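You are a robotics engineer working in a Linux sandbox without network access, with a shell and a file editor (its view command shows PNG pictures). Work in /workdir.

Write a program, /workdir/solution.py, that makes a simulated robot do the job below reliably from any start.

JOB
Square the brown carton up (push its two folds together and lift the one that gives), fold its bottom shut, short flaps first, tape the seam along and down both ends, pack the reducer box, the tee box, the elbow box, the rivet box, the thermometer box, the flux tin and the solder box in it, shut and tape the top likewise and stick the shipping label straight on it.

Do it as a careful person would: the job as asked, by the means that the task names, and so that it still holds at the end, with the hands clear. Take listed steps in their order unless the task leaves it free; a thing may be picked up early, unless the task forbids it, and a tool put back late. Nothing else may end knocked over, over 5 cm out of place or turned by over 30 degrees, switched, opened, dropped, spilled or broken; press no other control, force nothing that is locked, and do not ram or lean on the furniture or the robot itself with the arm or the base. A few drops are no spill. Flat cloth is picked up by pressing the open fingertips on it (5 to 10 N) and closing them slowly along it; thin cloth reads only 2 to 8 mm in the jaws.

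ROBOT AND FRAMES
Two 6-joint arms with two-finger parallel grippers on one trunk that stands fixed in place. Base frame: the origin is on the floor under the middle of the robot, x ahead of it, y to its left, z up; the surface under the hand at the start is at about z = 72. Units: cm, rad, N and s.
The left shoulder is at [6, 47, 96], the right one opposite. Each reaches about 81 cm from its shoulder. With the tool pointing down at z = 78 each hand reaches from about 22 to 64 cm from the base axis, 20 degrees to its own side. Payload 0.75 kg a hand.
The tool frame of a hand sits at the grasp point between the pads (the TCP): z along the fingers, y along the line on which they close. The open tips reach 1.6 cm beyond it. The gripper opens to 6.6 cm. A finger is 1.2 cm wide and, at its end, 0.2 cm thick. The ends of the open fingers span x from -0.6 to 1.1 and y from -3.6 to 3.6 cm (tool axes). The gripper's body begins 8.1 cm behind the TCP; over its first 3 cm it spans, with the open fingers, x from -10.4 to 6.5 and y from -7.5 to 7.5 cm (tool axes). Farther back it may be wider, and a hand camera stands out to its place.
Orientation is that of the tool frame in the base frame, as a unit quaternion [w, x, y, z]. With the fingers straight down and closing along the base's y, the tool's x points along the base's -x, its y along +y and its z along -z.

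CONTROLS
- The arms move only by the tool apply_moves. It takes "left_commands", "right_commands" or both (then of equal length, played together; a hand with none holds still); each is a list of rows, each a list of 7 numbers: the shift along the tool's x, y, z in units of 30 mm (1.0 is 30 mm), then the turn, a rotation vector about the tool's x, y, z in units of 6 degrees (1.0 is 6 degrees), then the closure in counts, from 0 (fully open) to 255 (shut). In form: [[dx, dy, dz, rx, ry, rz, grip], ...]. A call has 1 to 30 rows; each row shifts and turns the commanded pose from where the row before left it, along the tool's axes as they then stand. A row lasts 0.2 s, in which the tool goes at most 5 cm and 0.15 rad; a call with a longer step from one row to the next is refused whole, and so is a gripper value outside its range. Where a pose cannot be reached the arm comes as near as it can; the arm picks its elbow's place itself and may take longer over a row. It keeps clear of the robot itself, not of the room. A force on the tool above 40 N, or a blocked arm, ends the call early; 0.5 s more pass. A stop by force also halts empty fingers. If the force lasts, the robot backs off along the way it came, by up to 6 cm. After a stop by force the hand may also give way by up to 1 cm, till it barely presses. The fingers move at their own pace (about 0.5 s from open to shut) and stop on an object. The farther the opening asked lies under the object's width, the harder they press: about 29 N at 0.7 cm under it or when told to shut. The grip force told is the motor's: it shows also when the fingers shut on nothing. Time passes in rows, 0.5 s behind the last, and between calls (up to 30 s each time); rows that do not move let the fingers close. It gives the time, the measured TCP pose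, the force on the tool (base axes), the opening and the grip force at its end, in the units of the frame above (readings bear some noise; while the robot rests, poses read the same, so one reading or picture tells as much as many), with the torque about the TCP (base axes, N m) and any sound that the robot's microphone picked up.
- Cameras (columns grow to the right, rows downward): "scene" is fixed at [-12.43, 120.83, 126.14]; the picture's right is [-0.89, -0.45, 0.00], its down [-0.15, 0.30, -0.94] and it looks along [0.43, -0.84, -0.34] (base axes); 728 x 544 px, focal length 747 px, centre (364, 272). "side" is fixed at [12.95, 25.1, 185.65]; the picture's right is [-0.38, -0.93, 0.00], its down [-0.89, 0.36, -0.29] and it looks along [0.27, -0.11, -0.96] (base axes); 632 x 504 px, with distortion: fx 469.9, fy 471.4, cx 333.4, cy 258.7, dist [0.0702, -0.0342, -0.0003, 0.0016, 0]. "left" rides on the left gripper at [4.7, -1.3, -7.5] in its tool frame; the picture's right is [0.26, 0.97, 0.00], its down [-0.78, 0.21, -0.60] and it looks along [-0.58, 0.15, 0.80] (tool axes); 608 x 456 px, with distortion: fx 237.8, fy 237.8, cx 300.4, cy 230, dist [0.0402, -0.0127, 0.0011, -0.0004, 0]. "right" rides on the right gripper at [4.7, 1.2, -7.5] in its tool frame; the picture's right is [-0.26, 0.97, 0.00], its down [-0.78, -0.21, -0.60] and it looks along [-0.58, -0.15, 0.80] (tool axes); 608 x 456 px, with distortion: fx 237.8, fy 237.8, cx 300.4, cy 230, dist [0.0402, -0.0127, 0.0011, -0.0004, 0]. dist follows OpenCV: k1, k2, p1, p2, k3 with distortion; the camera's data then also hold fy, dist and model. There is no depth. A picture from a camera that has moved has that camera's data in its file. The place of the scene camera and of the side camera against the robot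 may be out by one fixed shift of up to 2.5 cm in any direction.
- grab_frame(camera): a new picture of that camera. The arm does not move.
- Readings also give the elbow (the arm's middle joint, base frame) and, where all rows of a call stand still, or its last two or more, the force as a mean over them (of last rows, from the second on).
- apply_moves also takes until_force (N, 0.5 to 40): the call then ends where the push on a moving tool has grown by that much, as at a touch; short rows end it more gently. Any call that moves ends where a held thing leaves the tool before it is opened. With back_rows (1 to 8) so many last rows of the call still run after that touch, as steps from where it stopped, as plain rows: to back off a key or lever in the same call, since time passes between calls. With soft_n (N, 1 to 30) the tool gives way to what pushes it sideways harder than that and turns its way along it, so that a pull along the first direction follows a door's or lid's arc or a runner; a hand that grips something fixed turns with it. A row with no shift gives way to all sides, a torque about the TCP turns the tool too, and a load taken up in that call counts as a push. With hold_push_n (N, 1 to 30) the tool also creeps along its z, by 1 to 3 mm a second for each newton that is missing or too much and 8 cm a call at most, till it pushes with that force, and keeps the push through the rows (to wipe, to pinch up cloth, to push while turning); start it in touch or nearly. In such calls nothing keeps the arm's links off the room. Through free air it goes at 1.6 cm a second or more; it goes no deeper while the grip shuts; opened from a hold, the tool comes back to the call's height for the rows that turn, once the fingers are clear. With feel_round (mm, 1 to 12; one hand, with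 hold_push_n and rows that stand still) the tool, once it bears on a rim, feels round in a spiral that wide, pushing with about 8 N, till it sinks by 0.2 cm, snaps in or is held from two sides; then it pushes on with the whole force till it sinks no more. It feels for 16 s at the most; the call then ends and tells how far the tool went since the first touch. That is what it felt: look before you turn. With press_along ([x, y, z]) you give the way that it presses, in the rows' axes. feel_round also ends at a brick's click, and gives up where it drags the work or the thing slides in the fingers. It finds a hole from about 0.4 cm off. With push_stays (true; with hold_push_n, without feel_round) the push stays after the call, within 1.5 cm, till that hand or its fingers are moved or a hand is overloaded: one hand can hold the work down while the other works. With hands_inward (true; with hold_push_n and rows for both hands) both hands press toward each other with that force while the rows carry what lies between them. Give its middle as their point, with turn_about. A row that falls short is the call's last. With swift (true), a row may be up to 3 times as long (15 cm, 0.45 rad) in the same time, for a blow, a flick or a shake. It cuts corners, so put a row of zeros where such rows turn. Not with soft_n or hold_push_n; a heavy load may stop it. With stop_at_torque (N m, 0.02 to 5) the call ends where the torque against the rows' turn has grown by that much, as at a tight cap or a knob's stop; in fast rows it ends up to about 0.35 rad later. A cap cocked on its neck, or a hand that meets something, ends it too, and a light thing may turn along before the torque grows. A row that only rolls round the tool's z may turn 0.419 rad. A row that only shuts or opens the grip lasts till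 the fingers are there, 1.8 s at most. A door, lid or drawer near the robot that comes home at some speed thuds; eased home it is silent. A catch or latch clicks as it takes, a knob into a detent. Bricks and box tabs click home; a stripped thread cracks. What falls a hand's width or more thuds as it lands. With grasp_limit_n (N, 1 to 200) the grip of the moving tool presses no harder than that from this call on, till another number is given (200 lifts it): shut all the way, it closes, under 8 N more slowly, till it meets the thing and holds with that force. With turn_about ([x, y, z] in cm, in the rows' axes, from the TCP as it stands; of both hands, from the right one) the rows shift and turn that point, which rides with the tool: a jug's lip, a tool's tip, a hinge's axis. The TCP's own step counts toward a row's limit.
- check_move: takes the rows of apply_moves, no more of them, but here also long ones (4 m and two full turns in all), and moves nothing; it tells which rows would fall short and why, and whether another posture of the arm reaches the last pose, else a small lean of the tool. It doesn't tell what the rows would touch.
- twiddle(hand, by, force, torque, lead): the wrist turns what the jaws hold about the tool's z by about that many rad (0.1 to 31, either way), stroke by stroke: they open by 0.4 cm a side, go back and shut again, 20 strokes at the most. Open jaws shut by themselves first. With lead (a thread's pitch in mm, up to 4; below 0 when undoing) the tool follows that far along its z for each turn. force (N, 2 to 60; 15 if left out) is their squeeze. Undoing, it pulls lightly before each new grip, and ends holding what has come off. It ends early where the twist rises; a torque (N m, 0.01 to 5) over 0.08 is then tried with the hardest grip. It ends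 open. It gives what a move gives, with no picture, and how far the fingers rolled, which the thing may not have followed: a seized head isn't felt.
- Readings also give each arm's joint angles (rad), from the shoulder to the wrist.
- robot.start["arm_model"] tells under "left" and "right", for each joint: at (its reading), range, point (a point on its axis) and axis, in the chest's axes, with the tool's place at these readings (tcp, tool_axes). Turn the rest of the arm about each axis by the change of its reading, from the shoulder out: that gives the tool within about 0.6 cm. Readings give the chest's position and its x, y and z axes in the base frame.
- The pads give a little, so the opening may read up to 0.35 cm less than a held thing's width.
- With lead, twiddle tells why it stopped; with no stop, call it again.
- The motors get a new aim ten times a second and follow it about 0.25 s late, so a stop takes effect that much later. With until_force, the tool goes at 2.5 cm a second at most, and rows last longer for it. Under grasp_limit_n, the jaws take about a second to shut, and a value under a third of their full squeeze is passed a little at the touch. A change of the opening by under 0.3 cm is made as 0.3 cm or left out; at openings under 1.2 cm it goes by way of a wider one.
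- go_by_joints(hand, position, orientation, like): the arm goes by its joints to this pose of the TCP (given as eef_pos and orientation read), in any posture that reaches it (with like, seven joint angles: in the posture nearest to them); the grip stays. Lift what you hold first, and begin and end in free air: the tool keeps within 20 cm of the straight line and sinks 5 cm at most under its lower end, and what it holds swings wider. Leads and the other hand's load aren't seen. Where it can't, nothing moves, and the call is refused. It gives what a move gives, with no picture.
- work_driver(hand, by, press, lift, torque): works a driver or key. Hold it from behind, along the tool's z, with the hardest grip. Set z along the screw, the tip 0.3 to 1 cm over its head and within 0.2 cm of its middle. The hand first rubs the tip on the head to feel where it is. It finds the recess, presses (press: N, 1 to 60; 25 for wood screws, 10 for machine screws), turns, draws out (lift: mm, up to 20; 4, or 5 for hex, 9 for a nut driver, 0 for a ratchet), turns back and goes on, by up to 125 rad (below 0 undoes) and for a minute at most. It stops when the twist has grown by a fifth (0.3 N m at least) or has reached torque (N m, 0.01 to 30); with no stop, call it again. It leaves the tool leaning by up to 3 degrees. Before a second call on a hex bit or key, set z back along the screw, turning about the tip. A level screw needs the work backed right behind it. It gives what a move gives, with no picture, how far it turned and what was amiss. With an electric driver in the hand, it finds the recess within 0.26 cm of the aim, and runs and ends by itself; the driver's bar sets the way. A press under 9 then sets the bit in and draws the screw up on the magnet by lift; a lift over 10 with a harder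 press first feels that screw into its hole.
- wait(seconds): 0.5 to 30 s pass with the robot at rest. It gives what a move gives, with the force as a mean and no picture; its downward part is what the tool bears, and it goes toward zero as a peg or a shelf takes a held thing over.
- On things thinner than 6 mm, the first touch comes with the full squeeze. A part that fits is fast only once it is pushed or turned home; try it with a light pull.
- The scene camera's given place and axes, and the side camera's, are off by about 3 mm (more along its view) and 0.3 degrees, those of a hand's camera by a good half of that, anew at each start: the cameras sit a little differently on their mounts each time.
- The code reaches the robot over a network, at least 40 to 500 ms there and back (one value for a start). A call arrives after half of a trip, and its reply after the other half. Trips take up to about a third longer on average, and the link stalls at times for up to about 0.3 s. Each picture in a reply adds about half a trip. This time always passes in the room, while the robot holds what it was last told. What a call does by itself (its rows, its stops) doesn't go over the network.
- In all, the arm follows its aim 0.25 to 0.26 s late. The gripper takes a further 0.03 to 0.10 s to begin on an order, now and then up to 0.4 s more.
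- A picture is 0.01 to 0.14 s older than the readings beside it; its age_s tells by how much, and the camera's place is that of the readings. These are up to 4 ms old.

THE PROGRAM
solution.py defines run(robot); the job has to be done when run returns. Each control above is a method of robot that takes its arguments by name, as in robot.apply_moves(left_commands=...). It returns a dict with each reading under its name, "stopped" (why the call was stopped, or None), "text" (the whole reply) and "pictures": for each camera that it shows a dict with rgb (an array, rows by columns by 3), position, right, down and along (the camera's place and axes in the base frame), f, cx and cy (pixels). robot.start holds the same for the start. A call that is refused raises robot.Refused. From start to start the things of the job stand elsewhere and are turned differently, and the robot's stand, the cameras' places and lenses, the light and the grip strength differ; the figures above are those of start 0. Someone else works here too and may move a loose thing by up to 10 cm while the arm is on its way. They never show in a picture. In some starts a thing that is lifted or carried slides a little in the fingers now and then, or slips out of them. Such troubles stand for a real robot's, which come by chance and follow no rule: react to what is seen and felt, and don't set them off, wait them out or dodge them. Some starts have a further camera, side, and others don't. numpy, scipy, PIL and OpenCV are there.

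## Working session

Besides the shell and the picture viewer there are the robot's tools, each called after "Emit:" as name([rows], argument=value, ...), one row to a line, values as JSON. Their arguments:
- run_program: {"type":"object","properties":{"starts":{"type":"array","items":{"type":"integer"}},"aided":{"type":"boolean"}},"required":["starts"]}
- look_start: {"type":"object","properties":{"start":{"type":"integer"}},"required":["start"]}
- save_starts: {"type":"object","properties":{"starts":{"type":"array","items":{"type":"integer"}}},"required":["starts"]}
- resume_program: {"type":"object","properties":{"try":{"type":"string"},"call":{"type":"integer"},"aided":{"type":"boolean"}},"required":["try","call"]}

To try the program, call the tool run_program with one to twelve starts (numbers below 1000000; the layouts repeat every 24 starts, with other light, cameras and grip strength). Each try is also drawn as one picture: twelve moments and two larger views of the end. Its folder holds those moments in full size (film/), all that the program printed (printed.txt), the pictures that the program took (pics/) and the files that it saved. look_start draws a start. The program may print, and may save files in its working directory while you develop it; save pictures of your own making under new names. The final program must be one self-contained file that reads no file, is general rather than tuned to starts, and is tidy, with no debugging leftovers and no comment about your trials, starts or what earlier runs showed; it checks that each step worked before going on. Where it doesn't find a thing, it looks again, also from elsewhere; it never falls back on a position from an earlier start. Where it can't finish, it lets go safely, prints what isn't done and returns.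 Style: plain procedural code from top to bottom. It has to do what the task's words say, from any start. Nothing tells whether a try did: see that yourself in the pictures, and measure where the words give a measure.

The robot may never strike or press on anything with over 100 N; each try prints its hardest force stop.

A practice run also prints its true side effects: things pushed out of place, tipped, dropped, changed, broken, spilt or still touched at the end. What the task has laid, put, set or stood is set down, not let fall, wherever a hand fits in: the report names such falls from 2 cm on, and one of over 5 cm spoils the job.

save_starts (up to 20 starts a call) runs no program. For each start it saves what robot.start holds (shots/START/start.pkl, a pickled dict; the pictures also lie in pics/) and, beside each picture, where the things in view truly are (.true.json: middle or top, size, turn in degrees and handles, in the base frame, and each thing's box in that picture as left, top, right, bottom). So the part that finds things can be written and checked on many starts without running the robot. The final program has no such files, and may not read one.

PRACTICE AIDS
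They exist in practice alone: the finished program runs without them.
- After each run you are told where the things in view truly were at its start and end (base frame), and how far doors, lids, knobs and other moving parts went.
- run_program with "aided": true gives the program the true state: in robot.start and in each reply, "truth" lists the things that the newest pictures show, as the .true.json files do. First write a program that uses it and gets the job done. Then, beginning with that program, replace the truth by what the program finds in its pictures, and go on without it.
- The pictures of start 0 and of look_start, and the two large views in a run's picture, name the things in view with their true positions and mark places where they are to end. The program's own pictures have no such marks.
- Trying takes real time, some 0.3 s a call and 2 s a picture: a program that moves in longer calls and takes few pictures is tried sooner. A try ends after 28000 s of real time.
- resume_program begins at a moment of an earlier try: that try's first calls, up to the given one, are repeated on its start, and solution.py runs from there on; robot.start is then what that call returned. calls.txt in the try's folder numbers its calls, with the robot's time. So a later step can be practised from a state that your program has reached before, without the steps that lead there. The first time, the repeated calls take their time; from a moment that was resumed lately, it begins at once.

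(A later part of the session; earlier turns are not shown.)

```bash
cd /workdir; cat dev/lib1.py
```

```text
import numpy as np, cv2, time, pickle
from scipy.spatial.transform import Rotation as Rot
np.set_printoptions(precision=2, suppress=True, linewidth=160)
def A(*a): return np.array(a,float)
def q2R(q): return Rot.from_quat([q[1],q[2],q[3],q[0]]).as_matrix()
def R2q(R):
    q=Rot.from_matrix(R).as_quat(); return [float(q[3]),float(q[0]),float(q[1]),float(q[2])]
def rot(ax,deg): return Rot.from_euler(ax,deg,degrees=True).as_matrix()
def rv(v): return Rot.from_rotvec(v).as_matrix()
def logR(R): return Rot.from_matrix(R).as_rotvec()
def unit(v): v=np.array(v,float); return v/np.linalg.norm(v)
def frame(z,y):
    z=unit(z); y=np.array(y,float); y=unit(y-z*(y@z)); return np.column_stack([np.cross(y,z),y,z])
DOWN=np.diag([-1.,1,-1])
SH={'left':A(6,47,96),'right':A(6,-47,96)}
L1=np.hypot(30,5.955); A1=np.arctan2(5.955,30); L2=30.0; L3=19.97
LO=A(-3.054,-1.815,0.035,-3.054,-1.8326,-3.054); HI=A(3.054,1.2217,3.1067,3.054,2.199,3.054)
GIVE=np.radians(A(.78,.2,.17,2,.33,2.5))
def Rz(a): c,s=np.cos(a),np.sin(a); return np.array([[c,-s,0],[s,c,0],[0,0,1]])
def Ry(a): c,s=np.cos(a),np.sin(a); return np.array([[c,0,s],[0,1,0],[-s,0,c]])
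def fk(h,q,full=False):
    s=1 if h=='right' else -1
    B=Rz(s*q[0]); e=SH[h]+B@Ry(q[1]+A1)@A(0,0,L1)
    F=B@Ry(q[1]+q[2]); w=e+F@A(0,0,L2)
    R=F@Rz(s*q[3])@Ry(q[4])@Rz(s*q[5])
    return (w+R@A(0,0,L3),R,e,w) if full else (w+R@A(0,0,L3),R)
def ik(h,p,R,near=None):
    s=1 if h=='right' else -1
    w=p-L3*R[:,2]-SH[h]; d=np.linalg.norm(w)
    if d>L1+L2-1e-6: return None
    az=np.arctan2(w[1],w[0]); ph=np.arctan2(np.hypot(w[0],w[1]),w[2])
    a=ph-np.arccos((L1*L1+d*d-L2*L2)/(2*L1*d)); b=ph+np.arccos((L2*L2+d*d-L1*L1)/(2*L2*d))
    M=(Rz(az)@Ry(b)).T@R
    out=[]
    for sg in (1,-1):
        q5=sg*np.arccos(np.clip(M[2,2],-1,1)); q4=np.arctan2(sg*M[1,2],sg*M[0,2]); q6=np.arctan2(sg*M[2,1],-sg*M[2,0])
        out.append(A(s*az,a-A1,b-a+A1,s*q4,q5,s*q6))
    if near is None: return out[0]
    return min(out,key=lambda q:np.abs(q-near).sum())
def q6(r,h): return np.delete(np.array(r[h+'_joint angles']),2)
class S: pass
OFFS={8:([-1.2,-.76,.7,4.08,-1.45,2.02],[-.99,-.53,.65,4.11,-1.88,-.7]),11:([-.6,.75,-1.27,1.24,2.47,2.47],[.33,.35,.75,.27,-2.7,-.17])}
def init(robot,start=None):
    S.robot=robot; S.r=robot.start; S.cmd={}; S.q={}; S.grip={}; S.log=[]; S.obst={}; S.push={}; S.rec=[]; S.n=0; S.T={}; S.pics={}; S.fresh=[]; S.sent={}; S.sgn={h:np.zeros(6) for h in SH}; S.bias={h:np.zeros(6) for h in SH}
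    S.off={h:np.radians(OFFS[start][i]) if start is not None else np.zeros(6) for i,h in enumerate(SH)}
    for h in SH:
        sync(h); S.grip[h]=0 if S.r[h+'_opening']>6.4 else (255 if S.r[h+'_grasp_force']>5 or S.r[h+'_opening']<0.1 else gcount(S.r[h+'_opening']))
    upd(robot.start)
def gcount(w): return float(np.clip(255*(1-w/6.6),0,255))
def upd(g):
    for t in g.get('truth') or []: S.T[t['name'].replace('brown carton ','')]=t
def meas(h): return fk(h,q6(S.r,h)+S.off[h])
def sync(h): S.push[h]=np.zeros(6); S.cmd[h]=meas(h); S.q[h]=q6(S.r,h)+S.off[h]; S.sent[h]=fk(h,q6(S.r,h))
def lead(h,q,sgn):
    T=4.4*np.hypot(*(fk(h,q,True)[3]-SH[h])[:2])/42
    return np.radians(A(.12,.15+.09*T,.47,.2,.25,.12)*sgn-A(0,.1*T,0,0,0,0))
def force(h): return np.array(S.r[h+'_wrist_force'])
def note(*a):
    with open('log.txt','a') as f: print(*a,file=f)
def show(tag,*hs):
    s=f"[{S.n} {S.r['clock']:.0f}] {tag}"
    for h in hs:
        p,R=meas(h); s+=f" {h[0]} p{p.round(1)} d{(p-S.cmd[h][0]).round(1)} a{np.degrees(np.linalg.norm(logR(R@S.cmd[h][1].T))):.0f} F{force(h).round(0)} o{S.r[h+'_opening']:.1f} q{q6(S.r,h).round(1)}"
    if S.r['stopped']: s+=' STOP '+S.r['stopped'][11:80]
    if 'short' in S.r['text']: s+=' SHORT '+[l for l in S.r['text'].split('\n') if 'short' in l][0][55:170]
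    for l in S.r['text'].split('\n'):
        if 'sound' in l or 'heard' in l: s+=' '+l
    note(' '.join(s.split()).replace('[ ','['))
def solve(h,p,R,near):
    for k in range(40):
        q=ik(h,p,R,near)
        if q is not None: break
        p=p+0.3*unit(SH[h]-(p-L3*R[:,2]))
    if k: note('   beyond reach',h,p.round(1),k*0.3)
    alt=q.copy(); alt[3]+=np.pi; alt[4]*=-1; alt[5]+=np.pi
    for c in (q,alt):
        for j in (3,5): c[j]+=2*np.pi*np.round((near[j]-c[j])/(2*np.pi))
    q=min(q,alt,key=lambda c:np.abs(c-near).sum())
    if (q-S.off[h]<LO).any() or (q-S.off[h]>HI).any(): note('   limit',h,q)
    return q
def play(tr,tag='',free=False,**kw):
    """tr: hand -> list of (q,grip), one per row; q true joint angles"""
    n=max(len(v) for v in tr.values())
    for h,v in tr.items():
        w=min((clear(h,*fk(h,q),6.6*(1-g/255))+(i,) for i,(q,g,f) in enumerate(v)))
        if w[0]<0.3: note(f'   CLEAR {h} {w[0]:.1f} {w[1]} row {w[2]}')
        if getattr(S,'P',None) is not None:
            w=min(bclear(h,*fk(h,q),S.P)+(i,) for i,(q,g,f) in enumerate(v))
            if w[0]<0.4: note(f'   BOXCLEAR {tag} {h} {w}')
    w=min(hclear(*[fk(h,tr[h][min(i,len(tr[h])-1)][0] if h in tr else S.q[h]) for h in SH])+(i,) for i in range(n))
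    if w[0]<1: note(f'   HANDCLEAR {tag} {w}')
    for i0 in range(0,n,30):
        args={}; sent={}
        for h,v in tr.items():
            v=(v+[v[-1]]*n)[:n][i0:i0+30]; sent[h]=[S.sent[h]]; rows=[]
            for q,g,f in v:
                S.sgn[h]=np.clip(S.sgn[h]+(q-S.q[h])/0.002,-1,1); S.q[h]=q; S.grip[h]=g
                p0,R0=sent[h][-1]; S.push[h]=f; p,R=fk(h,np.clip(q-S.off[h]-S.bias[h]+lead(h,q,S.sgn[h])+(GIVE*(jac(h,q).T@f) if f.any() else 0),LO+0.004,HI-0.004))
                d=R0.T@(p-p0); w=logR(R0.T@R); d*=min(1,4.95/(np.linalg.norm(d)+1e-9)); w*=min(1,0.149/(np.linalg.norm(w)+1e-9))
                rows.append([*map(float,d/3),*map(float,np.degrees(w)/6),float(g)]); sent[h].append((p0+R0@d,R0@rv(w)))
            args[h+'_commands']=rows; S.sent[h]=sent[h][-1]; S.cmd[h]=fk(h,S.q[h])
        S.r=S.robot.apply_moves(**args,**kw); S.n+=1
        why=S.r['stopped'] or ''
        if not why:
            for h in tr: S.rec.append((h,ik(h,*S.sent[h],q6(S.r,h)),q6(S.r,h),force(h),np.array(S.r[h+'_wrist_torque'])))
        for h in tr:
            if why or h+' hand out of reach' in S.r['text']: sync(h)
            if "row's line" in why:
                k=min(int(why.split('row ')[1].split()[0]),len(sent[h])-1); (a,_),(b,R)=sent[h][k-1],sent[h][k]
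                if np.linalg.norm(b-a)>1e-3: u=unit(b-a); S.sent[h]=(a+u*((S.sent[h][0]-a)@u),R)
        show(tag,*tr)
        if 'SHORT' in open('log.txt').read().split('\n')[-2]:
            for h in tr: sync(h)
        if why: return False
    if free:
        for h in tr: S.bias[h]+=0.6*np.clip(q6(S.r,h)+S.off[h]-S.q[h],-0.02,0.02)*A(1,1,1,0.3,1,0.3)
    return True
def go(tag='',step=4.0,ang=0.125,n=None,hold=0,kw={},joint=False,free=False,**way):
    """way: hand -> list of (p,R[,grip]) waypoints (same count for both hands)"""
    tr={h:[] for h in way}; cur={h:(*S.cmd[h],S.grip[h],S.push[h]) for h in way}; qc={h:S.q[h] for h in way}
    way={h:(v if isinstance(v,list) else [v]) for h,v in way.items()}
    for k in range(max(len(v) for v in way.values())):
        nx={}
        for h,v in way.items():
            w=v[min(k,len(v)-1)]
            nx[h]=(cur[h][0] if w[0] is None else np.array(w[0],float),cur[h][1] if len(w)<2 or w[1] is None else w[1],w[2] if len(w)>2 and w[2] is not None else cur[h][2],np.r_[w[3],np.zeros(6)][:6] if len(w)>3 else np.zeros(6))
        if joint:
            qt={h:(joint[h] if isinstance(joint,dict) and h in joint else ik(h,*nx[h][:2],qc[h]*A(1,1,1,0.5,3,0.5))) for h in way}; m=1
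            for h in way:
                if qt[h][4]*qc[h][4]<0: hop(h,qt[h]); qc[h]=qt[h]
            for h in way:
                F=[fk(h,qc[h]+(qt[h]-qc[h])*s) for s in np.linspace(0,1,21)]
                m=max(m,*[int(np.ceil(20*max(np.linalg.norm(b[0]-a[0])/step,np.linalg.norm(logR(a[1].T@b[1]))/ang))) for a,b in zip(F,F[1:])],int(np.abs(qt[h]-qc[h]).max()/0.16))
            for h in way:
                tr[h]+=[(qc[h]+(qt[h]-qc[h])*i/m,nx[h][2],nx[h][3]) for i in range(1,m+1)]; qc[h]=qt[h]
        else:
            m=n or max(1,*[int(np.ceil(max(np.linalg.norm(nx[h][3]-cur[h][3])/3,np.linalg.norm(nx[h][0]-cur[h][0])/step,np.linalg.norm(logR(cur[h][1].T@nx[h][1]))/ang))) for h in way])
            for h in way:
                d=logR(cur[h][1].T@nx[h][1])
                for i in range(1,m+1):
                    qc[h]=solve(h,cur[h][0]+(nx[h][0]-cur[h][0])*i/m,cur[h][1]@rv(d*i/m),qc[h]); tr[h].append((qc[h],nx[h][2],cur[h][3]+(nx[h][3]-cur[h][3])*i/m))
        cur=nx
    for h in tr: tr[h]+=[tr[h][-1]]*hold
    return play(tr,tag,free,**kw)
def settle(*hs,tol=0.2):
    for it in range(2):
        bad=[h for h in hs if np.linalg.norm(meas(h)[0]-S.cmd[h][0])>tol]
        if not bad: break
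        for h in bad:
            e=S.q[h]-q6(S.r,h)-S.off[h]; S.sgn[h]=np.where(np.abs(e)>0.002,np.sign(e),S.sgn[h])
        play({h:[(S.q[h],S.grip[h],S.push[h])]*2 for h in bad},'settle',True)
def snap(*cams):
    for c in cams:
        g=S.robot.grab_frame(camera=c); S.n+=1; upd(g); S.pics[c]=g['pictures'][c]; S.fresh=[t['name'].replace('brown carton ','') for t in g.get('truth') or []]
    return S.pics[cams[-1]]
def state():
    s=''
    for k in S.fresh:
        t=S.T[k]
        if 'now' in t: s+=f" {k.replace(' flap','').replace('bottom','b').replace('top','t')}={t['now']:.0f}"
        if k in('brown carton','red tape gun'): s+=f" {k}:{t['centre']} y{t['yaw']} t{t.get('tilt')} {t['size']}"
    note('   truth',s)
def hand(az,tilt,roll=0):
    """tool leaning by tilt from straight down toward azimuth az; roll 0: camera mount on the leading side"""
    return rot('z',az)@rot('y',-tilt)@DOWN@rot('z',roll)
def tip(p,R): return np.array(p,float)-1.6*R[:,2]
Z=A(0,0,1)
def keep(*cams):
    snap(*cams)
    S.log.append(dict(n=S.n,r={k:v for k,v in S.r.items() if k not in('pictures','truth')},cmd=dict(S.cmd),pics={c:S.pics[c] for c in cams},T={k:S.T[k] for k in S.fresh}))
def dump(): pickle.dump(S.log,open('keep.pkl','wb')); pickle.dump(S.rec,open('rec.pkl','wb'))

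def ck(name):
    note('CHECKPOINT',name,'call',S.n)
    pickle.dump({k:v for k,v in vars(S).items() if k[0]!='_' and k not in('robot','r','log','pics','rec')},open(f'ck_{name}.pkl','wb'))
def resume(robot,run,name):
    init(robot)
    for k,v in pickle.load(open(f'/workdir/runs/{run}/ck_{name}.pkl','rb')).items(): setattr(S,k,v)
    S.push={h:np.r_[f,np.zeros(6)][:6] for h,f in S.push.items()}
def jac(h,q):
    p,R=fk(h,q); J=np.zeros((6,6))
    for j in range(6):
        p2,R2=fk(h,q+1e-5*np.eye(6)[j]); J[:3,j]=(p2-p)/1e-3; J[3:,j]=logR(R2@R.T)/1e-5
    return J

def grid(*ax): return np.stack(np.meshgrid(*ax,indexing='ij'),-1).reshape(-1,3)
def handpts(h,w):
    P=[(a*(0.6+0.36*min(s,6)),b*(w/2+c*(0.2+0.4*min(s,6))),1.6-s) for s in (0,1,2,3,4,5,6,8) for a in(-1,1) for b in(-1,1) for c in(0,1)]
    cy=1.2 if h=='right' else -1.3
    return np.vstack([P,grid([-2.3,2.3],np.linspace(-7.5,7.5,7),[-8.1,-10.5]),grid([-2.5,2.5],[-3,3],[-12,-15,-18,-21]),
        grid([4.4,6.6],[cy-1,cy+1],[-7,-9]),grid([-6,-8.5,-10.8],[-2.2,2.2],[-10.3,-13.5])])
def boxdist(P,b):
    c,R,s=b; d=np.abs((P-c)@R)-np.array(s)/2
    return np.linalg.norm(np.maximum(d,0),axis=1)+np.minimum(d.max(1),0)
def clear(h,p,R,w,obst=None):
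    P=handpts(h,w)@R.T+p
    return min([(P[64:,2].min()-72,'table')]+[(boxdist(P,b).min(),k) for k,b in (obst or S.obst).items()])
ITEMS=['reducer box','tee box','elbow box','rivet box','thermometer box','flux tin','solder box']
def obstacles():
    for k in ITEMS+['order board','tape board']:
        if k in S.T: t=S.T[k]; S.obst[k]=(A(*t['centre']),rot('z',t['yaw']),t['size'])
    if 'red tape gun' in S.T:
        t=S.T['red tape gun']; R=rot('z',t['yaw']); c=A(*t['centre'])
        S.obst['roll']=(c+R@A(1.5,1,0),R,(9.5,10.5,5.8)); S.obst['handle']=(c+R@A(-9.4,-1.8,0),R,(12,3.4,3.4))
    if S.r["right_grasp_force"]>5 and S.r["right_opening"]>1.5: S.obst.pop("roll",0); S.obst.pop("handle",0)
    S.obst["platform"]=(A(-10,0,73),np.eye(3),(54,130,20))
def cart():
    c=S.T['brown carton']; C=A(*c['centre']); C[2]=72; ex=rot('z',c['yaw'])@A(1,0,0)
    return C,ex,np.cross(Z,ex),c['yaw']
def at(p,R,g=None,f=(0,0,0)): return (tip(p,R),R,g,f)
def edge(p,R,g=None,f=(0,0,0)): return (np.array(p,float)-R@A(-0.6,0,1.6),R,g,f)

def branches(h,poses):
    """joint paths of both wrist postures along the poses, each with its margin (rad) to limits and singularity"""
    out=[]; P=[poses[0][:2]]
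    for a,b in zip(poses,poses[1:]):
        d=logR(a[1].T@b[1]); m=int(max(np.linalg.norm(d)/0.15,np.linalg.norm(b[0]-a[0])/3))+1
        P+=[(a[0]+(b[0]-a[0])*i/m,a[1]@rv(d*i/m)) for i in range(1,m+1)]
    q0=ik(h,*P[0])
    if q0 is None: return [(-9,None)]
    for fl in (0,1):
        q=q0.copy()
        if fl: q[3]-=np.pi*np.sign(q[3]); q[4]*=-1; q[5]-=np.pi*np.sign(q[5])
        Q=[q]
        for p,R in P[1:]:
            q=ik(h,p,R,Q[-1])
            if q is None: return [(-9,None)]
            alt=q.copy(); alt[3]+=np.pi; alt[4]*=-1; alt[5]+=np.pi
            for c in (q,alt):
                for j in (3,5): c[j]+=2*np.pi*np.round((Q[-1][j]-c[j])/(2*np.pi))
            Q.append(min(q,alt,key=lambda c:np.abs(c-Q[-1]).sum()))
        Q=np.array(Q); Qr=Q-S.off[h]
        out.append((min((Qr-LO).min(),(HI-Qr).min(),np.abs(Q[:,4]).min()*1.5),Q))
    return sorted(out,key=lambda o:-o[0])

ROLLER=A(14.2,-5.1,0); GRIPAT=A(-5.8,-1.8,-0.8)
def gunpose(p,az,beta):
    """gun frame (origin, axes u v n) with the roller axis at p, travelling toward azimuth az, handle raised by beta"""
    X=rot('z',az)@A(1,0,0); b=np.radians(beta); u=-X*np.cos(b)-Z*np.sin(b); v=-X*np.sin(b)+Z*np.cos(b)
    G=np.column_stack([u,v,np.cross(u,v)]); return np.array(p,float)-G@ROLLER,G
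def inhand(tau=56):
    t=np.radians(tau); u=A(-np.cos(t),0,np.sin(t)); v=A(0,1,0); return np.column_stack([u,v,np.cross(u,v)])
GUNC=A(-4.65,1.6,5.0)
def gunhand(p,az,beta):
    o,G=gunpose(p,az,beta); R=G@inhand().T; return o-R@GUNC,R
def gstate():
    t=S.T['red tape gun']; p,R=meas('right'); note('   gun',{k:v for k,v in t.items() if k in('centre','yaw','tilt')},'in hand',(R.T@(A(*t['centre'])-p)).round(1),(R.T@(A(*t['handles'][0])-p)).round(1),[k for k in S.fresh if 'tape' in k])
def boxpose():
    """centre of the tube and its axes (long, toward the top, toward the back wall)"""
    c=S.T['brown carton']; C=A(*c['centre']); ex=rot('z',c['yaw'])@A(1,0,0); d=A(*S.T['inside']['centre' if 'centre' in S.T['inside'] else 'top'])-C
    d-=ex*(d@ex); n=rv(-ex*np.arctan2(4.4,8.6))@unit(d)
    return C+8.675*n,np.column_stack([ex,np.cross(n,ex),n])
def wallhand(inward,w,gam=50):
    """tool whose fingertips' line lies in a wall; w: the way the fingers point within the wall"""
    g=np.radians(gam); return frame(np.sin(g)*inward+np.cos(g)*w,np.cross(inward,w))
def plan(**paths):
    """paths: hand -> poses; picks the wrist posture with most room and gives its first joint angles"""
    out={}
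    for h,P in paths.items():
        b=branches(h,P); note('   plan',h,[round(x[0],2) for x in b])
        good=[x for x in b if x[0]>min(0.25,b[0][0]-1e-9)]
        out[h]=min(good,key=lambda x:np.abs(x[1][0]-S.q[h]).sum()+3*(x[1][0][4]*S.q[h][4]<0))[1][0]
    return out
def again(robot,start,n):
    init(robot,start); S.n=n; snap('side'); obstacles()
def boxpose():
    """centre of the tube and its axes (long, toward the top, toward the back wall)"""
    c=S.T['brown carton']; C=A(*c['centre']); ex=rot('z',c['yaw'])@A(1,0,0)
    if 'back wall' in S.fresh: O=(C+A(*S.T['back wall']['centre']))/2
    elif 'left wall' in S.fresh: O=A(*S.T['left wall']['centre'])+12.175*ex
    else: O=A(*S.T['right wall']['centre'])-12.175*ex
    d=O-C; n=unit(d-ex*(d@ex))
    return O,np.column_stack([ex,np.cross(n,ex),n])

class Box:
    """O: middle of the upper hinge plane; X along the seam toward the left hand's end; Y toward the back flap"""
    def __init__(b,O,az): b.O=np.array(O,float); b.az=az; b.X=rot('z',az)@A(1,0,0); b.Y=np.cross(b.X,Z)
    def p(b,x,y,z): return b.O+x*b.X+y*b.Y+z*Z
    def pts(b,left=0,right=0,back=0,front=0):
        P=[]
        for s,a,half,off,U,V in((1,left,8.2,12,b.X,b.Y),(-1,right,8.2,12,b.X,b.Y),(1,back,11.7,8.5,b.Y,b.X),(-1,front,11.7,8.5,b.Y,b.X)):
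            t=np.radians(a)
            for v in np.linspace(-half,half,25):
                P+=[b.O+s*U*(off+0.17-r*np.sin(t))+v*V+r*np.cos(t)*Z for r in (0,2,4,6,7,8,8.5)]+[b.O+s*U*(off+0.35)+v*V-d*Z for d in(2,4,6,8,10)]
        return np.array(P)
def seen():
    O,B=boxpose(); az=S.T['brown carton']['yaw']%180
    return Box(O+5.05*Z,az)
def parts(h):
    cy=1.2 if h=='right' else -1.3
    return dict(rail=((-2.5,-7.5,-10.7),(2.5,7.5,-8.1)),cube=((4.2,cy-1.2,-9.4),(6.6,cy+1.2,-6.8)),link=((2.5,cy-1.2,-10.7),(5.5,cy+1.2,-8.5)),mount=((-10.8,-2.4,-13.8),(-2.5,2.4,-10.2)),body=((-2.8,-3,-22),(2.8,3,-10.5)))
def bclear(h,p,R,P):
    Q=(P-p)@R; out=[]
    for k,(lo,hi) in parts(h).items():
        d=np.maximum(A(*lo)-Q,Q-A(*hi)); out.append((round(float((np.linalg.norm(np.maximum(d,0),axis=1)+np.minimum(d.max(1),0)).min()),1),k))
    return min(out)
def hclear(l,r):
    P=np.vstack([grid(*[np.linspace(a,b,5) for a,b in zip(lo,hi)]) for lo,hi in parts('right').values()]+[handpts('right',3)[:64]])@r[1].T+r[0]
    return bclear('left',l[0],l[1],P)
def back(w,d,up=0): return (w[0]-d*w[1][:,2]+up*Z,)+tuple(w[1:3])

def hop(h,q):
    qr=np.clip(q-S.off[h]-S.bias[h],LO+0.004,HI-0.004); p,R=fk(h,qr)
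    S.r=S.robot.go_by_joints(hand=h,position=[float(v) for v in p],orientation=R2q(R),like=[float(v) for v in np.insert(qr,2,0)]); S.n+=1
    S.q[h]=q; S.cmd[h]=fk(h,q); S.sent[h]=(p,R); S.push[h]=np.zeros(6); show('hop',h)
def crease(a,r,m=27,rest=0):
    """force (N) that holds a flap at angle a at r cm from its hinge"""
    top=(rest+4.9)/0.573
    return m/r*np.clip((a-rest)/(top-rest),0,1)*np.interp(a,[90,120],[1,0.6])
DRY=False
def need(ok,msg):
    if not ok and not DRY: note('ABORT',msg); raise SystemExit
def now(k): return S.T[k]['now']
def onflap(b,U,off,a,r,d=0):
    """point on a flap's outer face (hinge at off along U) and the face's normal"""
    t=np.radians(a); N=U*np.cos(t)+Z*np.sin(t)
    return b.O+off*U+r*(Z*np.cos(t)-U*np.sin(t))+(0.35+d)*N,N
def shortflap(b,s,a,r=5.5,d=0,rest=0,y=0):
    p,N=onflap(b,s*b.X,12,a,r,d+0.15)
    return at(p-0.35*Z+y*b.Y,hand(b.az+90+90*s,np.interp(a,[0,60,130],[32,22,10]))@rot('z',-90*(s>0)),255,-N*crease(a,r,27,rest)*(d<=0))
def fork(b,a,phi,w,r=5.5,d=0,y=3.4,rest=0):
    p,N=onflap(b,-b.X,12,a,r,d+0.15); T=rv(np.cross(b.Y,Z)*np.radians(phi))
    return at(p-0.35*Z+(8.5-y)*b.Y+T@b.Y*w/2,T@hand(b.az,15),gcount(w),-N*crease(a,r,27,rest)*(d<=0))
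def takeover(b,a,r=7,d=0):
    p,N=onflap(b,b.Y,8.5,a,r,d+0.35)
    return at(p+6.5*b.X,hand(b.az+180,25)@rot('z',-90),255,-N*crease(a,r,38)*(d<=0))
def pinch(b,z,w,f=0): return at(b.p(-7,-8.67,z),hand(b.az,20),gcount(w),-f*Z)
def backflap(b,a,r,d=0,f=0):
    p,N=onflap(b,b.Y,8.5,a,r,d)
    return edge(p+7.5*b.X-3.4*(rot('z',35)@b.X),hand(b.az+125,35),0,-N*(f+crease(a,r,38,46))*(d<=0))
def frontflap(b,a,r=6.7,d=0,f=0):
    p,N=onflap(b,-b.Y,8.5,a,r,d)
    return edge(p-4*b.X,hand(b.az-80,np.interp(a,[0,90],[35,25])),255,-N*(f+crease(a,r,38))*(d<=0))
def anchor(b,z,d=0,f=0,w=6.6):
    R=hand(b.az+180,15)@rot('z',-90)
    return at(b.p(12.35+d-w/2*np.cos(np.radians(15)),-1.5,z-w/2*np.sin(np.radians(15))),R,gcount(w),-f*Z)

def hinge(b,a,r,w,y=0,f=0,lean=15,x=-7):
    T=rv(np.cross(b.Y,Z)*np.radians(a))
    return at(b.p(x,8.5,0)+T@((0.17-y)*b.Y+r*Z),T@hand(b.az,lean),gcount(w),-f*Z)
def sideanchor(b,z,d=0,f=0,w=6.6,x=1):
    R=hand(b.az+90,15)@rot('z',-90)
    return at(b.p(x,8.85+d-w/2*np.cos(np.radians(15)),z-w/2*np.sin(np.radians(15))),R,gcount(w),-f*Z)
def frontflap(b,a,r=6.7,d=0,f=0,x=0):
    p,N=onflap(b,-b.Y,8.5,a,r,d)
    return edge(p+x*b.X,hand(b.az-90,np.interp(a,[0,90],[35,25])),255,-N*(f+crease(a,r,38))*(d<=0))
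INH=inhand(0).T@rot('z',180)
def grip(o,G,g=255,f=(0,0,0)): return (o+G@GRIPAT,G@INH,g,f)
RIM=np.array([ROLLER+A(1.15*np.cos(t),1.15*np.sin(t),n) for t in np.linspace(0,2*np.pi,16) for n in(-2.9,2.7)])
def rollover(o0,G0,s,beta=40,turn=-15,up=0):
    yaw=np.degrees(np.arctan2(G0[1,0],G0[0,0])); G1=gunpose(Z,yaw+180+turn,beta)[1]
    G=G0@rv(s*logR(G0.T@G1)); c=ROLLER+A(0,0,-2.9); o=o0+G0@c-G@c
    o[2]=o0[2]-2.9-(RIM@G.T)[:,2].min()+up
    return o,G
def bothflaps(b,z,w,f=0,x=7.5,a=35,t=35): return edge(b.p(x,0,z),hand(b.az+90+a,t)if a else hand(b.az+180,t),gcount(w),-f*Z)
def rollover(o0,G0,s,beta=40,turn=-30,up=0):
    G=rot('z',turn*max(0,s-0.12)/0.88)@G0@rot('y',beta*max(0,s-0.12)/0.88)@rot('x',90*s); c=ROLLER+A(0,0,-2.9); o=o0+G0@c-G@c
    o[2]=o0[2]-2.9-(RIM@G.T)[:,2].min()+up
    return o,G
def holdgun():
    if DRY: S.gc=A(5.7,-1.9,-0.5); S.gR=INH.T@rot('y',6); return
    snap('right'); t=S.T['red tape gun']; p,R=meas('right'); c=R.T@(A(*t['centre'])-p); d=R.T@(A(*t['centre'])-A(*t['handles'][0]))
    u=unit(d*A(1,0,1)); v=A(0,-1,0); S.gc=c; S.gR=np.column_stack([u,v,np.cross(u,v)]); note('   gun in hand',c.round(1),d.round(1),'roller',(c+S.gR@ROLLER).round(1))
def roller(b,x,z,beta,f=(0,0),y=0):
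    o,G=gunpose(b.p(x,y,z),b.az,beta); R=G@S.gR.T; p=o-R@S.gc
    F=f[0]*b.X+f[1]*Z
    T=np.cross(b.p(x,y,z)-p,F)
    return (p,R,255,np.r_[F+4*Z,(T+0.6*R[:,2]*(T@R[:,2])+np.cross(o+G@A(1,0,0)-p,4*Z))/100])
def where(b):
    t=S.T['red tape gun']; c=A(*t['centre']); p,R=meas('right'); r=c+R@S.gR@ROLLER-b.O; note('   roller at',A(r@b.X,r@b.Y,r[2]).round(1),[k for k in S.fresh if 'tape' in k])
def standing(B,shut=True):
    return 72-(grid([-12.35,12.35],[-5.75 if shut else -13.55,13.55],[-8.85,8.85])@B.T)[:,2].min()
def tipover(O,B,xy,yaw,c=0,F=10,shut=True):
    """squeezes the end walls and turns the carton a quarter turn away from the robot"""
    k=np.round(B.T@Z); up=k; away=np.cross(up,A(1,0,0)); w=unit(away-up); g=gcount(3)
    RL=wallhand(A(1,0,0),w); RR=wallhand(A(-1,0,0),w)
    def L(O,B,out=0,f=0): return edge(O+B@A(-12.35-out,c,0),B@RL,g,f*B[:,0])
    def R_(O,B,out=0,f=0): return edge(O+B@A(12.35+out,c,0),B@RR,g,-f*B[:,0])
    B1=rot('z',yaw)@np.array([A(1,0,0),away,up]); mid=A(*(O[:2]+xy)/2,O[2]+1.2)
    path=[(O+1.2*Z,B),(mid,B1)]
    for th in range(15,91,15):
        Bt=B1@rot('x',-th); s=th/90; path.append((A(*(mid[:2]*(1-s)+s*A(*xy)),standing(Bt,shut)+1.2),Bt))
    path.append((A(*xy,standing(Bt,shut)-0.1),Bt))
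    q=plan(left=[L(O+8*Z,B,3),L(O,B)]+[L(*p) for p in path],right=[R_(O+8*Z,B,3),R_(O,B)]+[R_(*p) for p in path])
    go('above',joint=q,free=True,left=L(O+8*Z,B,3),right=R_(O+8*Z,B,3))
    go('low',free=True,left=L(O,B,2),right=R_(O,B,2))
    go('in',step=0.7,left=[L(O,B,0.5),L(O,B,0,F)],right=[R_(O,B,0.5),R_(O,B,0,F)])
    for i,j in ((0,5),(5,9)):
        go('carry',step=2,ang=0.1,left=[L(*p,0,F) for p in path[i:j]],right=[R_(*p,0,F) for p in path[i:j]]); snap('scene'); state()
    O,B=path[-1]
    go('out',step=1,left=L(O,B,2.5),right=R_(O,B,2.5)); go('up',left=L(O+9*Z,B,4),right=R_(O+9*Z,B,4)); snap('side'); state()
    return O,B
SLOTS={'reducer box':(-8.1,1),'tee box':(8.2,-1),'elbow box':(8.4,1),'rivet box':(-9.1,-1),'thermometer box':(0.3,1),'flux tin':(-3.6,-1),'solder box':(1.6,-1)}
def packplan(b,c,yaw,size,x,side):
    l,w,h=size; best=None; floor=b.O[2]-9.75; phi=np.radians(20)
    T=rv(np.cross(b.Y,Z)*phi*side)
    for m in(1,-1):
        th=np.interp(m*x,[-9,-4,0,4,9],[-25,-5,12,22,33])
        for turn in((0,90,180,270) if l<5 else (0,180)):
            Rp=hand(yaw+turn,np.clip(th,-22,27)); pp=c+(h/2-1.1)*Z-0.7*Rp[:,2]; inh=Rp.T@(c-pp)
            R=T@hand(b.az+90-90*m,th); cc=b.p(x,side*3.6,0); cc[2]=floor+h/2*np.cos(phi)+w/2*np.sin(phi); p=cc-R@inh
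            g=gcount(min(6.6,w+2))
            down=[(p+dz*Z+dy*side*b.Y+dx*np.sign(x)*b.X*(abs(x)>6),R) for dz,dy,dx in((20.5,-1,-1.5),(15,-0.2,-1.2),(11.5,0.7,-1),(9,0.7,-1),(6.5,-0.4,-1),(4,-0.3,-0.8),(1,0,0),(0,0,0))]
            P=[(pp+9*Z,Rp),(pp,Rp),(pp+21*Z,Rp)]+down
            for mg,Q in branches('left',P):
                if Q is None: continue
                sc=min(mg,0.4)+0.3*min(Q[:,2].min(),1.2)-0.03*np.abs(Q[0]-S.q['left']).sum()-0.3*(Q[0][4]*S.q['left'][4]<0)+0.1*min(2,clear('left',pp,Rp,6.6)[0])+0.2*min(1,bclear('left',p,R,S.P)[0])+0.3*min(1.5,bclear('left',pp,Rp,S.P)[0])
                if best is None or sc>best[0]: best=(sc,Q[0],P,g,(m,turn,round(mg,2),Q[:,2].min().round(2),bclear('left',p,R,S.P)))
    note('   plan',best[4])
    return best[1:4]
SLOTS={'reducer box':(-7.9,1),'tee box':(-8.0,-1),'elbow box':(8.1,1),'rivet box':(7.9,-1),'thermometer box':(0.3,1),'flux tin':(-1.8,-1),'solder box':(3.0,-1)}
SLOTS={'reducer box':(-8.0,1),'tee box':(8.1,-1),'elbow box':(8.2,1),'rivet box':(-8.4,-1),'thermometer box':(0.3,1),'flux tin':(-3.2,-1),'solder box':(1.9,-1)}
def packplan(b,c,yaw,size,x,side):
    l,w,h=size; best=None; floor=b.O[2]-9.75; phi=np.radians(20)
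    for m in(1,-1):
        th=np.interp(m*x,[-8,-4,0,4,8],[-24,-5,12,22,32])
        for turn,tilt in[(a,t) for a in((0,90,180,270) if l<5 else (0,180)) for t in(0,12,-12)]:
            Rp=hand(yaw+turn,np.clip(th,-22,27)); pp=c+(h/2-1.1)*Z-0.7*Rp[:,2]; inh=Rp.T@(c-pp)
            Rp=rv(rot('z',yaw+turn)[:,0]*np.radians(tilt))@Rp; pp=c+(h/2-1.1)*Z-0.7*Rp[:,2]
            g=gcount(min(6.6,w+2)); down=[]
            for dz,s,dx in((21,0.4,3),(14,0.8,2),(10,1,1.5),(4,1,1.2),(1,1,0),(0,1,0)):
                R=rv(np.cross(b.Y,Z)*phi*side*s)@hand(b.az+90-90*m,th*(0.5+0.5*s if th<0 else 1)); cc=b.p(x-dx*np.sign(x)*(abs(x)>6),side*3.8*s,0); cc[2]=floor+h/2*np.cos(phi)+w/2*np.sin(phi)+dz; p=cc-R@inh
                down.append((p,R))
            P=[(pp+9*Z,Rp),(pp,Rp),(pp+21*Z,Rp)]+down
            for mg,Q in branches('left',P):
                if Q is None: continue
                room=bclear('left',pp,Rp,S.P)
                sc=min(mg,0.4)+0.3*min(Q[:,2].min(),1.2)-0.03*np.abs(Q[0]-S.q['left']).sum()-0.3*(Q[0][4]*S.q['left'][4]<0)+0.1*min(2,clear('left',pp,Rp,6.6)[0])+0.2*min(1,bclear('left',p,R,S.P)[0])+0.4*min(1.5,room[0])-0.02*abs(tilt)
                if best is None or sc>best[0]: best=(sc,Q[0],P,g,(m,turn,tilt,round(mg,2),Q[:,2].min().round(2),bclear('left',p,R,S.P),room))
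    note('   plan',best[4])
    return best[1:4]
def inner(b,s,a,r=6.5,d=0):
    t=np.radians(a); N=s*b.Y*np.cos(t)-Z*np.sin(t); p=b.p(0,s*8.5,0)+r*(Z*np.cos(t)+s*b.Y*np.sin(t))-(d+0.6+0.7*max(0,1-a/20))*N
    R=rv(b.Y*np.radians(-25*s*0))@hand(b.az-90*s,0); R=rv(np.cross(-Z,-s*b.X)*np.radians(22))@R
    return at(p,R,255,N*38/7.5*min(1,a/8)*(d<=0))
def gunpts():
    t=np.linspace(0,2*np.pi,12,endpoint=False)
    P=[(3.8+5.35*np.cos(a),0.9+5.35*np.sin(a),n) for a in t for n in(-2.9,2.7)]+[(u,v,n) for u in np.linspace(-15.3,-3,5) for v in(-2.9,-0.7) for n in(-1.7,1.7)]+list(RIM[::3])+[(-4,3,-2.9),(-4,-4,-2.9),(9,-3,2.7)]
    return S.gc+np.array(P)@S.gR.T
def hclear(l,r):
    P=np.vstack([grid(*[np.linspace(a,b,5) for a,b in zip(lo,hi)]) for lo,hi in parts('right').values()]+[handpts('right',3)[:64]]+([gunpts()] if getattr(S,'gun',0) else []))@r[1].T+r[0]
    F=handpts('left',6.6)[:64]@l[1].T+l[0]
    return min(bclear('left',l[0],l[1],P),(round(float(np.linalg.norm(P[:,None]-F[None],axis=2).min()),1),'finger'))
```

```bash
cd /workdir/dev; for f in e5 e10 e9 e17 e18; do echo "#### $f"; cat $f.py; done
```

```text
#### e5
def cart():
    c=S.T['brown carton']; C=A(*c['centre']); C[2]=72; ex=rot('z',c['yaw'])@A(1,0,0)
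    return C,ex,np.cross(Z,ex),c['yaw']
def at(p,R,g=None,f=(0,0,0)): return (tip(p,R),R,g,f)
def edge(p,R,g=None,f=(0,0,0)): return (np.array(p,float)-R@A(-0.6,0,1.6),R,g,f)
def run(robot):
    init(robot,8); snap('side'); obstacles()
    C,ex,ey,yaw=cart()
    RL=hand(-40,10); RR=hand(40,10)
    pl=C-7*ex; pr=C+24*ex
    go('above',joint=True,free=True,left=at(pl+11*Z,RL,255),right=at(pr+11*Z,RR,255))
    go('low',free=True,left=at(pl+2.5*Z,RL),right=at(pr+2.5*Z,RR))
    d=A(-6.5,0,0)
    go('drag',step=1,left=[at(pl+0.3*Z,RL),at(pl+d+0.3*Z,RL),at(pl+d+5*Z,RL)],right=[at(pr+0.6*Z,RR),at(pr+d+0.6*Z,RR),at(pr+d+5*Z,RR)])
    snap('scene'); state(); obstacles(); ck('dragged')
    C,ex,ey,yaw=cart()
    Lf=C-12*ex+0.5*ey; Rf=C+29*ex-1.5*ey
    def HL(t): return hand(yaw,t)
    def HR(t): return hand(yaw+180,t)
    RL=HL(22); RR=HR(8); zl=0.45; zr=0.6
    go('above',joint=True,free=True,left=edge(Lf-0.7*ex+6*Z,RL,255),right=edge(Rf+0.7*ex+8*Z,RR,gcount(2.5)))
    go('low',free=True,left=edge(Lf-0.7*ex+2*Z,RL),right=edge(Rf+0.7*ex+2*Z,RR)); settle('left','right')
    go('down',step=0.6,left=edge(Lf-0.7*ex+(zl-0.2)*Z,RL),right=edge(Rf+0.7*ex+zr*Z,RR))
    Rf=Rf+0.15*ex
    go('in',step=0.5,left=edge(Lf+zl*Z,RL),right=edge(Rf+zr*Z,RR))
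    for th,F in ((2,10),(2,20),(6,22),(12,20),(20,12),(35,6),(50,4),(65,3),(80,3),(90,3)):
        t=np.radians(th); sh=min(7,17*(1-np.cos(t))*0.9)
        RL=HL(np.interp(th,[35,80],[22,44])); RR=HR(np.interp(th,[20,90],[8,45]))
        go(f'th{th}',step=0.6,left=edge(Lf+sh*ex+np.interp(th,[35,80],[zl,1.5])*Z,RL,None,F*ex),right=edge(Rf+(sh-17*(1-np.cos(t)))*ex+(zr-0.6+17*np.sin(t))*Z,RR,None,-F*ex))
        if F!=10: snap('scene'); state()
    ck('square')
    dump()
#### e10
def run(robot):
    again(robot,8,41)
    C,ex,ey,yaw=cart()
    p,R=S.cmd['right']; RR=hand(yaw+150,20)
    go('off',step=1.5,right=[(p+1*ex+3*Z,R),at(C+2*ex+21*Z,RR,gcount(4))]); snap('scene'); state()
    C,ex,ey,yaw=cart(); w=np.radians(S.T['left wall']['now']); sh=17*np.cos(w)
    go('press',step=0.6,right=[at(C+sh*ex+(0.75+17*np.sin(w))*Z,RR),at(C+sh*ex+(0.75+17*np.sin(w))*Z,RR,None,-4*Z),at(C+17.8*Z,RR,None,-10*Z-3*ex)]); snap('scene'); state()
    ck('pinned')
    C,ex,ey,yaw=cart()
    H=C-12.35*ex-4.7*ey+10*Z
    def P(a,r): a=np.radians(a); return H+r*(-ey*np.cos(a)+ex*np.sin(a))
    def L(b): return at(P(b,6),hand(yaw+10+b*0.55,75))
    go('to',step=1,left=L(50))
    for a in (80,100,125):
        go(f'fold{a}',step=1,left=[L(b) for b in range(50,a+1,10)]+[L(a)]); snap('scene'); state()
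        go('back',step=1,left=[L(b) for b in range(a-10,19,-10)]); snap('scene'); state()
    ck('folded')
    robot.wait(seconds=20); S.n+=1; snap('scene'); state()
    go('out',step=1.5,left=[at(P(30,11),hand(yaw+60,75)),at(C-6*ex-12*ey+10*Z,hand(yaw+60,75)),at(C+9*ex-10.7*ey+10*Z,hand(yaw+60,75))]); snap('scene'); state()
    go('outward',step=1,left=at(C+15.5*ex-9.7*ey+10*Z,hand(yaw+60,75))); snap('scene'); state()
    go('back',step=1,left=at(C+9*ex-10.7*ey+10*Z,hand(yaw+60,75))); snap('scene'); state()
    p,R=meas('right')
    go('release',step=1,right=(p+3*Z,R)); snap('scene'); state()
#### e9
def run(robot):
    again(robot,8,69)
    O,B=boxpose(); ex,ey,n=B.T; note(O,B.ravel())
    RLb=B.T@wallhand(ex,unit(ey-n)); RRb=B.T@wallhand(-ex,unit(ey-n)); g=gcount(3)
    def L(O,B,out=0,f=0): return edge(O+B@A(-12.35-out,-2,-1),B@RLb,g,f*B[:,0])
    def R_(O,B,out=0,f=0): return edge(O+B@A(12.35+out,-2,1),B@RRb,g,-f*B[:,0])
    B1=rot('z',-90); O1=A(40,-4,82)
    path=[(O+1*Z,B),(O1,B1)]
    for th in (15,30,45,60,75,90):
        t=np.radians(th); path.append((A(40,-4,72+13.55*np.sin(t)+8.85*np.cos(t)+1),B1@rot('x',-th)))
    B2=B1@rot('x',-90)
    path+=[(A(40,-4,86),B2),(A(40,-4,85.55),B2)]
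    q=plan(left=[L(O+6*Z,B,3),L(O,B)]+[L(*p) for p in path],right=[R_(O+6*Z,B,4),R_(O,B)]+[R_(*p) for p in path])
    go('back',left=(S.cmd['left'][0]+A(-3,3,0),))
    go('up',left=[(S.cmd['left'][0]+A(-2,8,2),),(S.cmd['left'][0]+A(-2,12,14),)],right=(S.cmd['right'][0]+A(0,-14,4),))
    go('above',joint=q,free=True,left=L(O+8*Z,B,3),right=R_(O+8*Z,B,3))
    go('low',free=True,left=L(O,B,2),right=R_(O,B,2))
    ck('beside')
    go('in',step=0.7,left=[L(O,B,0.5),L(O,B,0,10)],right=[R_(O,B,0.5),R_(O,B,0,10)]); snap('scene'); state()
    for i,j in ((0,2),(2,5),(5,8),(8,10)):
        go('carry',step=2,ang=0.1,left=[L(*p,0,10) for p in path[i:j]],right=[R_(*p,0,10) for p in path[i:j]]); snap('scene'); state()
    ck('stood')
    go('out',step=1,left=L(*path[-1],3),right=R_(*path[-1],3)); snap('scene','side'); state()
    ck('free')
#### e17
def run(robot):
    again(robot,8,87)
    b=seen(); b2=Box((41,3,b.O[2]),137); note(b.O,b.az); S.P=b.pts(57)
    q=plan(left=[anchor(b,9),anchor(b,0),takeover(b,45),takeover(b,90)],right=[back(shortflap(b,-1,-10,7,d=1),4),shortflap(b,-1,112),fork(b,60,5,6.6),fork(b,92,52,3)])
    go('up',left=(S.cmd['left'][0]+A(0,4,12),),right=(S.cmd['right'][0]+A(0,-8,12),))
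    go('above',joint=q,free=True,left=anchor(b,8,0.8),right=back(shortflap(b,-1,-10,7,d=1),4))
    go('low',free=True,step=2,left=anchor(b,5,0.8),right=shortflap(b,-1,-10,7,d=1)); S.P=b.pts(90,0)
    go('near',step=1,left=[anchor(b,2,0.6,2),anchor(b,-0.3,0.4,5),anchor(b,-0.3,0,5)]); S.P=b.pts(90,90)
    for arc in(((0,6.5),(20,6.9)),((40,7),),((60,6.6),),((80,6),(100,5.5),(118,5.2))):
        go('far',step=1,right=[shortflap(b,-1,a,r) for a,r in arc]); snap('side'); state()
    need(now('right bottom flap')>95,'far flap')
    b=b if DRY else seen(); note(b.O,b.az)
    go('over',step=2.5,right=[shortflap(b,-1,85,5.5,rest=62),shortflap(b,-1,58,5.5,d=0.5),fork(b,60,0,6.6,d=8.5,y=8),fork(b,90,0,6.6,d=10.5)])
    go('low',step=2.5,free=True,right=fork(b,55,5,6.6,d=1.5))
    go('press',step=1,right=[fork(b,a,np.interp(a,[55,90],[5,12]),6.6,rest=62) for a in(62,78,94)]); snap('side'); state()
    go('fork',step=0.5,ang=0.07,right=fork(b,94,32,5)); snap('side'); state()
    go('fork',step=0.5,ang=0.07,right=fork(b,94,50,2.8)); snap('side'); state()
    ck('first'); S.P=b.pts(90,90,47)
    need(now('back bottom flap')>38,'fork')
    go('over',step=2,free=True,left=[anchor(b,2,0.8),anchor(b,10,0.8),takeover(b,47,d=3),takeover(b,47,d=0.8)]); go('take',step=0.6,left=takeover(b,53)); snap('side'); state()
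    w=fork(b,90,43,5,d=1.3,y=4.6)
    go('out',step=1,right=[fork(b,90,47,4.5,d=0.3),w]); go('out',step=2,right=[(w[0]-9*b.X,),(w[0]-12*b.X+10*Z,)]); snap('side'); state()
    ck('taken'); S.P=b.pts(90,90,90)
    go('back',step=0.8,left=[takeover(b,a) for a in(65,78,91)]); snap('side'); state()
    need(now('back bottom flap')>75,'take')
    if not DRY: b=seen()
    mid=[Box(b.O+(b2.O-b.O)*s,b.az+(b2.az-b.az)*s) for s in np.linspace(0,1,5)]
    go('above',joint=True,free=True,right=pinch(b,11,4)); go('low',free=True,right=pinch(b,3,4)); go('pinch',n=3,hold=2,right=pinch(b,3,0))
    go('off',step=1.5,left=[takeover(b,70,d=0.2),takeover(b,50,d=0.2),takeover(b,40,d=3)]); S.P=b2.pts(85,85,46)
    q=plan(left=[back(backflap(b2,40,6.7,d=2),5),backflap(b2,90,6.7)])
    go('above',joint=q,free=True,left=back(backflap(b2,40,6.7,d=2),5))
    go('yaw',step=1.5,ang=0.09,right=[pinch(m,3.2,0) for m in mid[1:]]); go('set',n=2,right=pinch(b2,3,0,3)); snap('side'); state()
    ck('yawed')
    b=b2 if DRY else seen(); S.P=b.pts(90,90,90)
    go('low',free=True,left=backflap(b,40,6.7,d=1))
    go('back',step=0.8,left=[backflap(b,50,6.7),backflap(b,70,6.7),backflap(b,90,6.7,f=6)]); snap('side'); state()
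    need(now('back bottom flap')>75,'again')
    go('open',n=2,hold=1,right=pinch(b2,3,4)); go('up',right=pinch(b2,11,4))
    go('above',joint=True,free=True,right=back(frontflap(b,-10,d=1),4)); go('low',free=True,right=frontflap(b,-10,d=1)); S.P=b.pts(90,90,90,90)
    go('front',step=1,right=[frontflap(b,a) for a in(0,20,40,60,75)]+[frontflap(b,90,f=5)]); snap('side'); state()
    ck('both')
    go('shift',step=1,left=[backflap(b,90,6.7,0.9),backflap(b,90,10.4,0.9),backflap(b,90,10.4,f=12)]); snap('side'); state()
    go('off',right=back(frontflap(b,90,d=1),12)); snap('side','scene'); state()
    ck('held')
#### e18
def run(robot):
    again(robot,8,102)
    b=seen(); b2=Box((41,3,b.O[2]),137); note(b.O,b.az); S.P=b.pts(90,90)
    if DRY: S.cmd['left']=anchor(b,-0.3)[:2]; S.q['left']=ik('left',*S.cmd['left']); S.cmd['right']=shortflap(b,-1,118)[:2]; S.q['right']=ik('right',*S.cmd['right'])
    S.grip['left']=0
    go('over',step=2.5,right=[shortflap(b,-1,85,5.5,rest=62),shortflap(b,-1,58,5.5,d=0.5),shortflap(b,-1,58,5.5,d=4),at(b.p(-7,3,10.5),hand(b.az,15),gcount(4)),hinge(b,0,10.5,4,0.5)])
    go('low',step=2.5,free=True,right=hinge(b,0,4,4,0.5)); settle('right')
    go('press',step=1,right=hinge(b,0,-0.2,2.5,0.5,4)); snap('side'); state()
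    go('pinch',n=3,hold=2,right=hinge(b,0,-0.2,0,f=4)); snap('side'); state()
    S.P=b.pts(90,90,90); go('fold',step=0.5,ang=0.08,right=[hinge(b,a,-0.2,0,f=3) for a in(20,40,51)]); snap('side'); state()
    ck('first'); S.P=b.pts(90,90,54)
    need(now('back bottom flap')>38,'fork')
    go('over',step=2,free=True,left=[anchor(b,2,0.8),anchor(b,9,0.8),takeover(b,46,d=3),takeover(b,46,d=0.8)]); go('take',step=0.6,left=takeover(b,53)); snap('side'); state()
    go('open',n=2,hold=1,right=hinge(b,50,0.3,1.4)); w=hinge(b,50,4.5,1.4,x=-17)
    go('out',step=1.5,right=[hinge(b,50,3,1.4,x=-8),hinge(b,50,4.2,1.4,x=-11),w,(w[0]+8*Z-2*b.X,)]); snap('side'); state()
    ck('taken'); S.P=b.pts(90,90,90)
    go('back',step=0.8,left=[takeover(b,a) for a in(65,78,93)]); snap('side'); state()
    need(now('back bottom flap')>75,'take')
    if not DRY: b=seen()
    mid=[Box(b.O+(b2.O-b.O)*s,b.az+(b2.az-b.az)*s) for s in np.linspace(0,1,5)]
    go('above',joint=True,free=True,right=pinch(b,11,4)); go('low',free=True,right=pinch(b,3,4)); go('pinch',n=3,hold=2,right=pinch(b,3,0))
    go('off',step=1.5,left=[takeover(b,70,d=0.2),takeover(b,50,d=0.2),takeover(b,40,d=3)]); S.P=b2.pts(85,85,46)
    go('away',left=(S.cmd['left'][0]+A(0,14,4),)); snap('side'); state()
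    go('yaw',step=1.5,ang=0.09,right=[pinch(m,3.2,0) for m in mid[1:]]); go('set',n=2,right=pinch(b2,3,0,3)); snap('side'); state()
    ck('yawed')
    b=b2 if DRY else seen(); S.P=b.pts(90,90,90)
    q=plan(left=[sideanchor(b,8.5,0.8),sideanchor(b,0)]); go('above',joint=q,free=True,left=sideanchor(b,8.5,0.8))
    go('back',step=1,left=[sideanchor(b,5,0.8,2),sideanchor(b,0.2,0.5,8),sideanchor(b,0.1,0,8)]); snap('side'); state()
    need(now('back bottom flap')>75,'again')
    go('open',n=2,hold=1,right=pinch(b2,3,4)); go('up',right=pinch(b2,11,4))
    go('above',joint=True,free=True,right=back(frontflap(b,-10,d=1),4)); go('low',free=True,right=frontflap(b,-10,d=1)); S.P=b.pts(90,90,90,90)
    go('front',step=1,right=[frontflap(b,a) for a in(0,20,40,60,75)]+[frontflap(b,92,f=3)]); snap('side'); state()
    ck('both')
    go('off',step=2,right=[frontflap(b,60,d=0.3),frontflap(b,40,d=2),back(frontflap(b,30,d=4),12)],left=[sideanchor(b,3,0.8),sideanchor(b,8,0.8),(sideanchor(b,8,0.8)[0]+A(-5,12,3),)]); snap('side','scene'); state()
    ck('loose')
```

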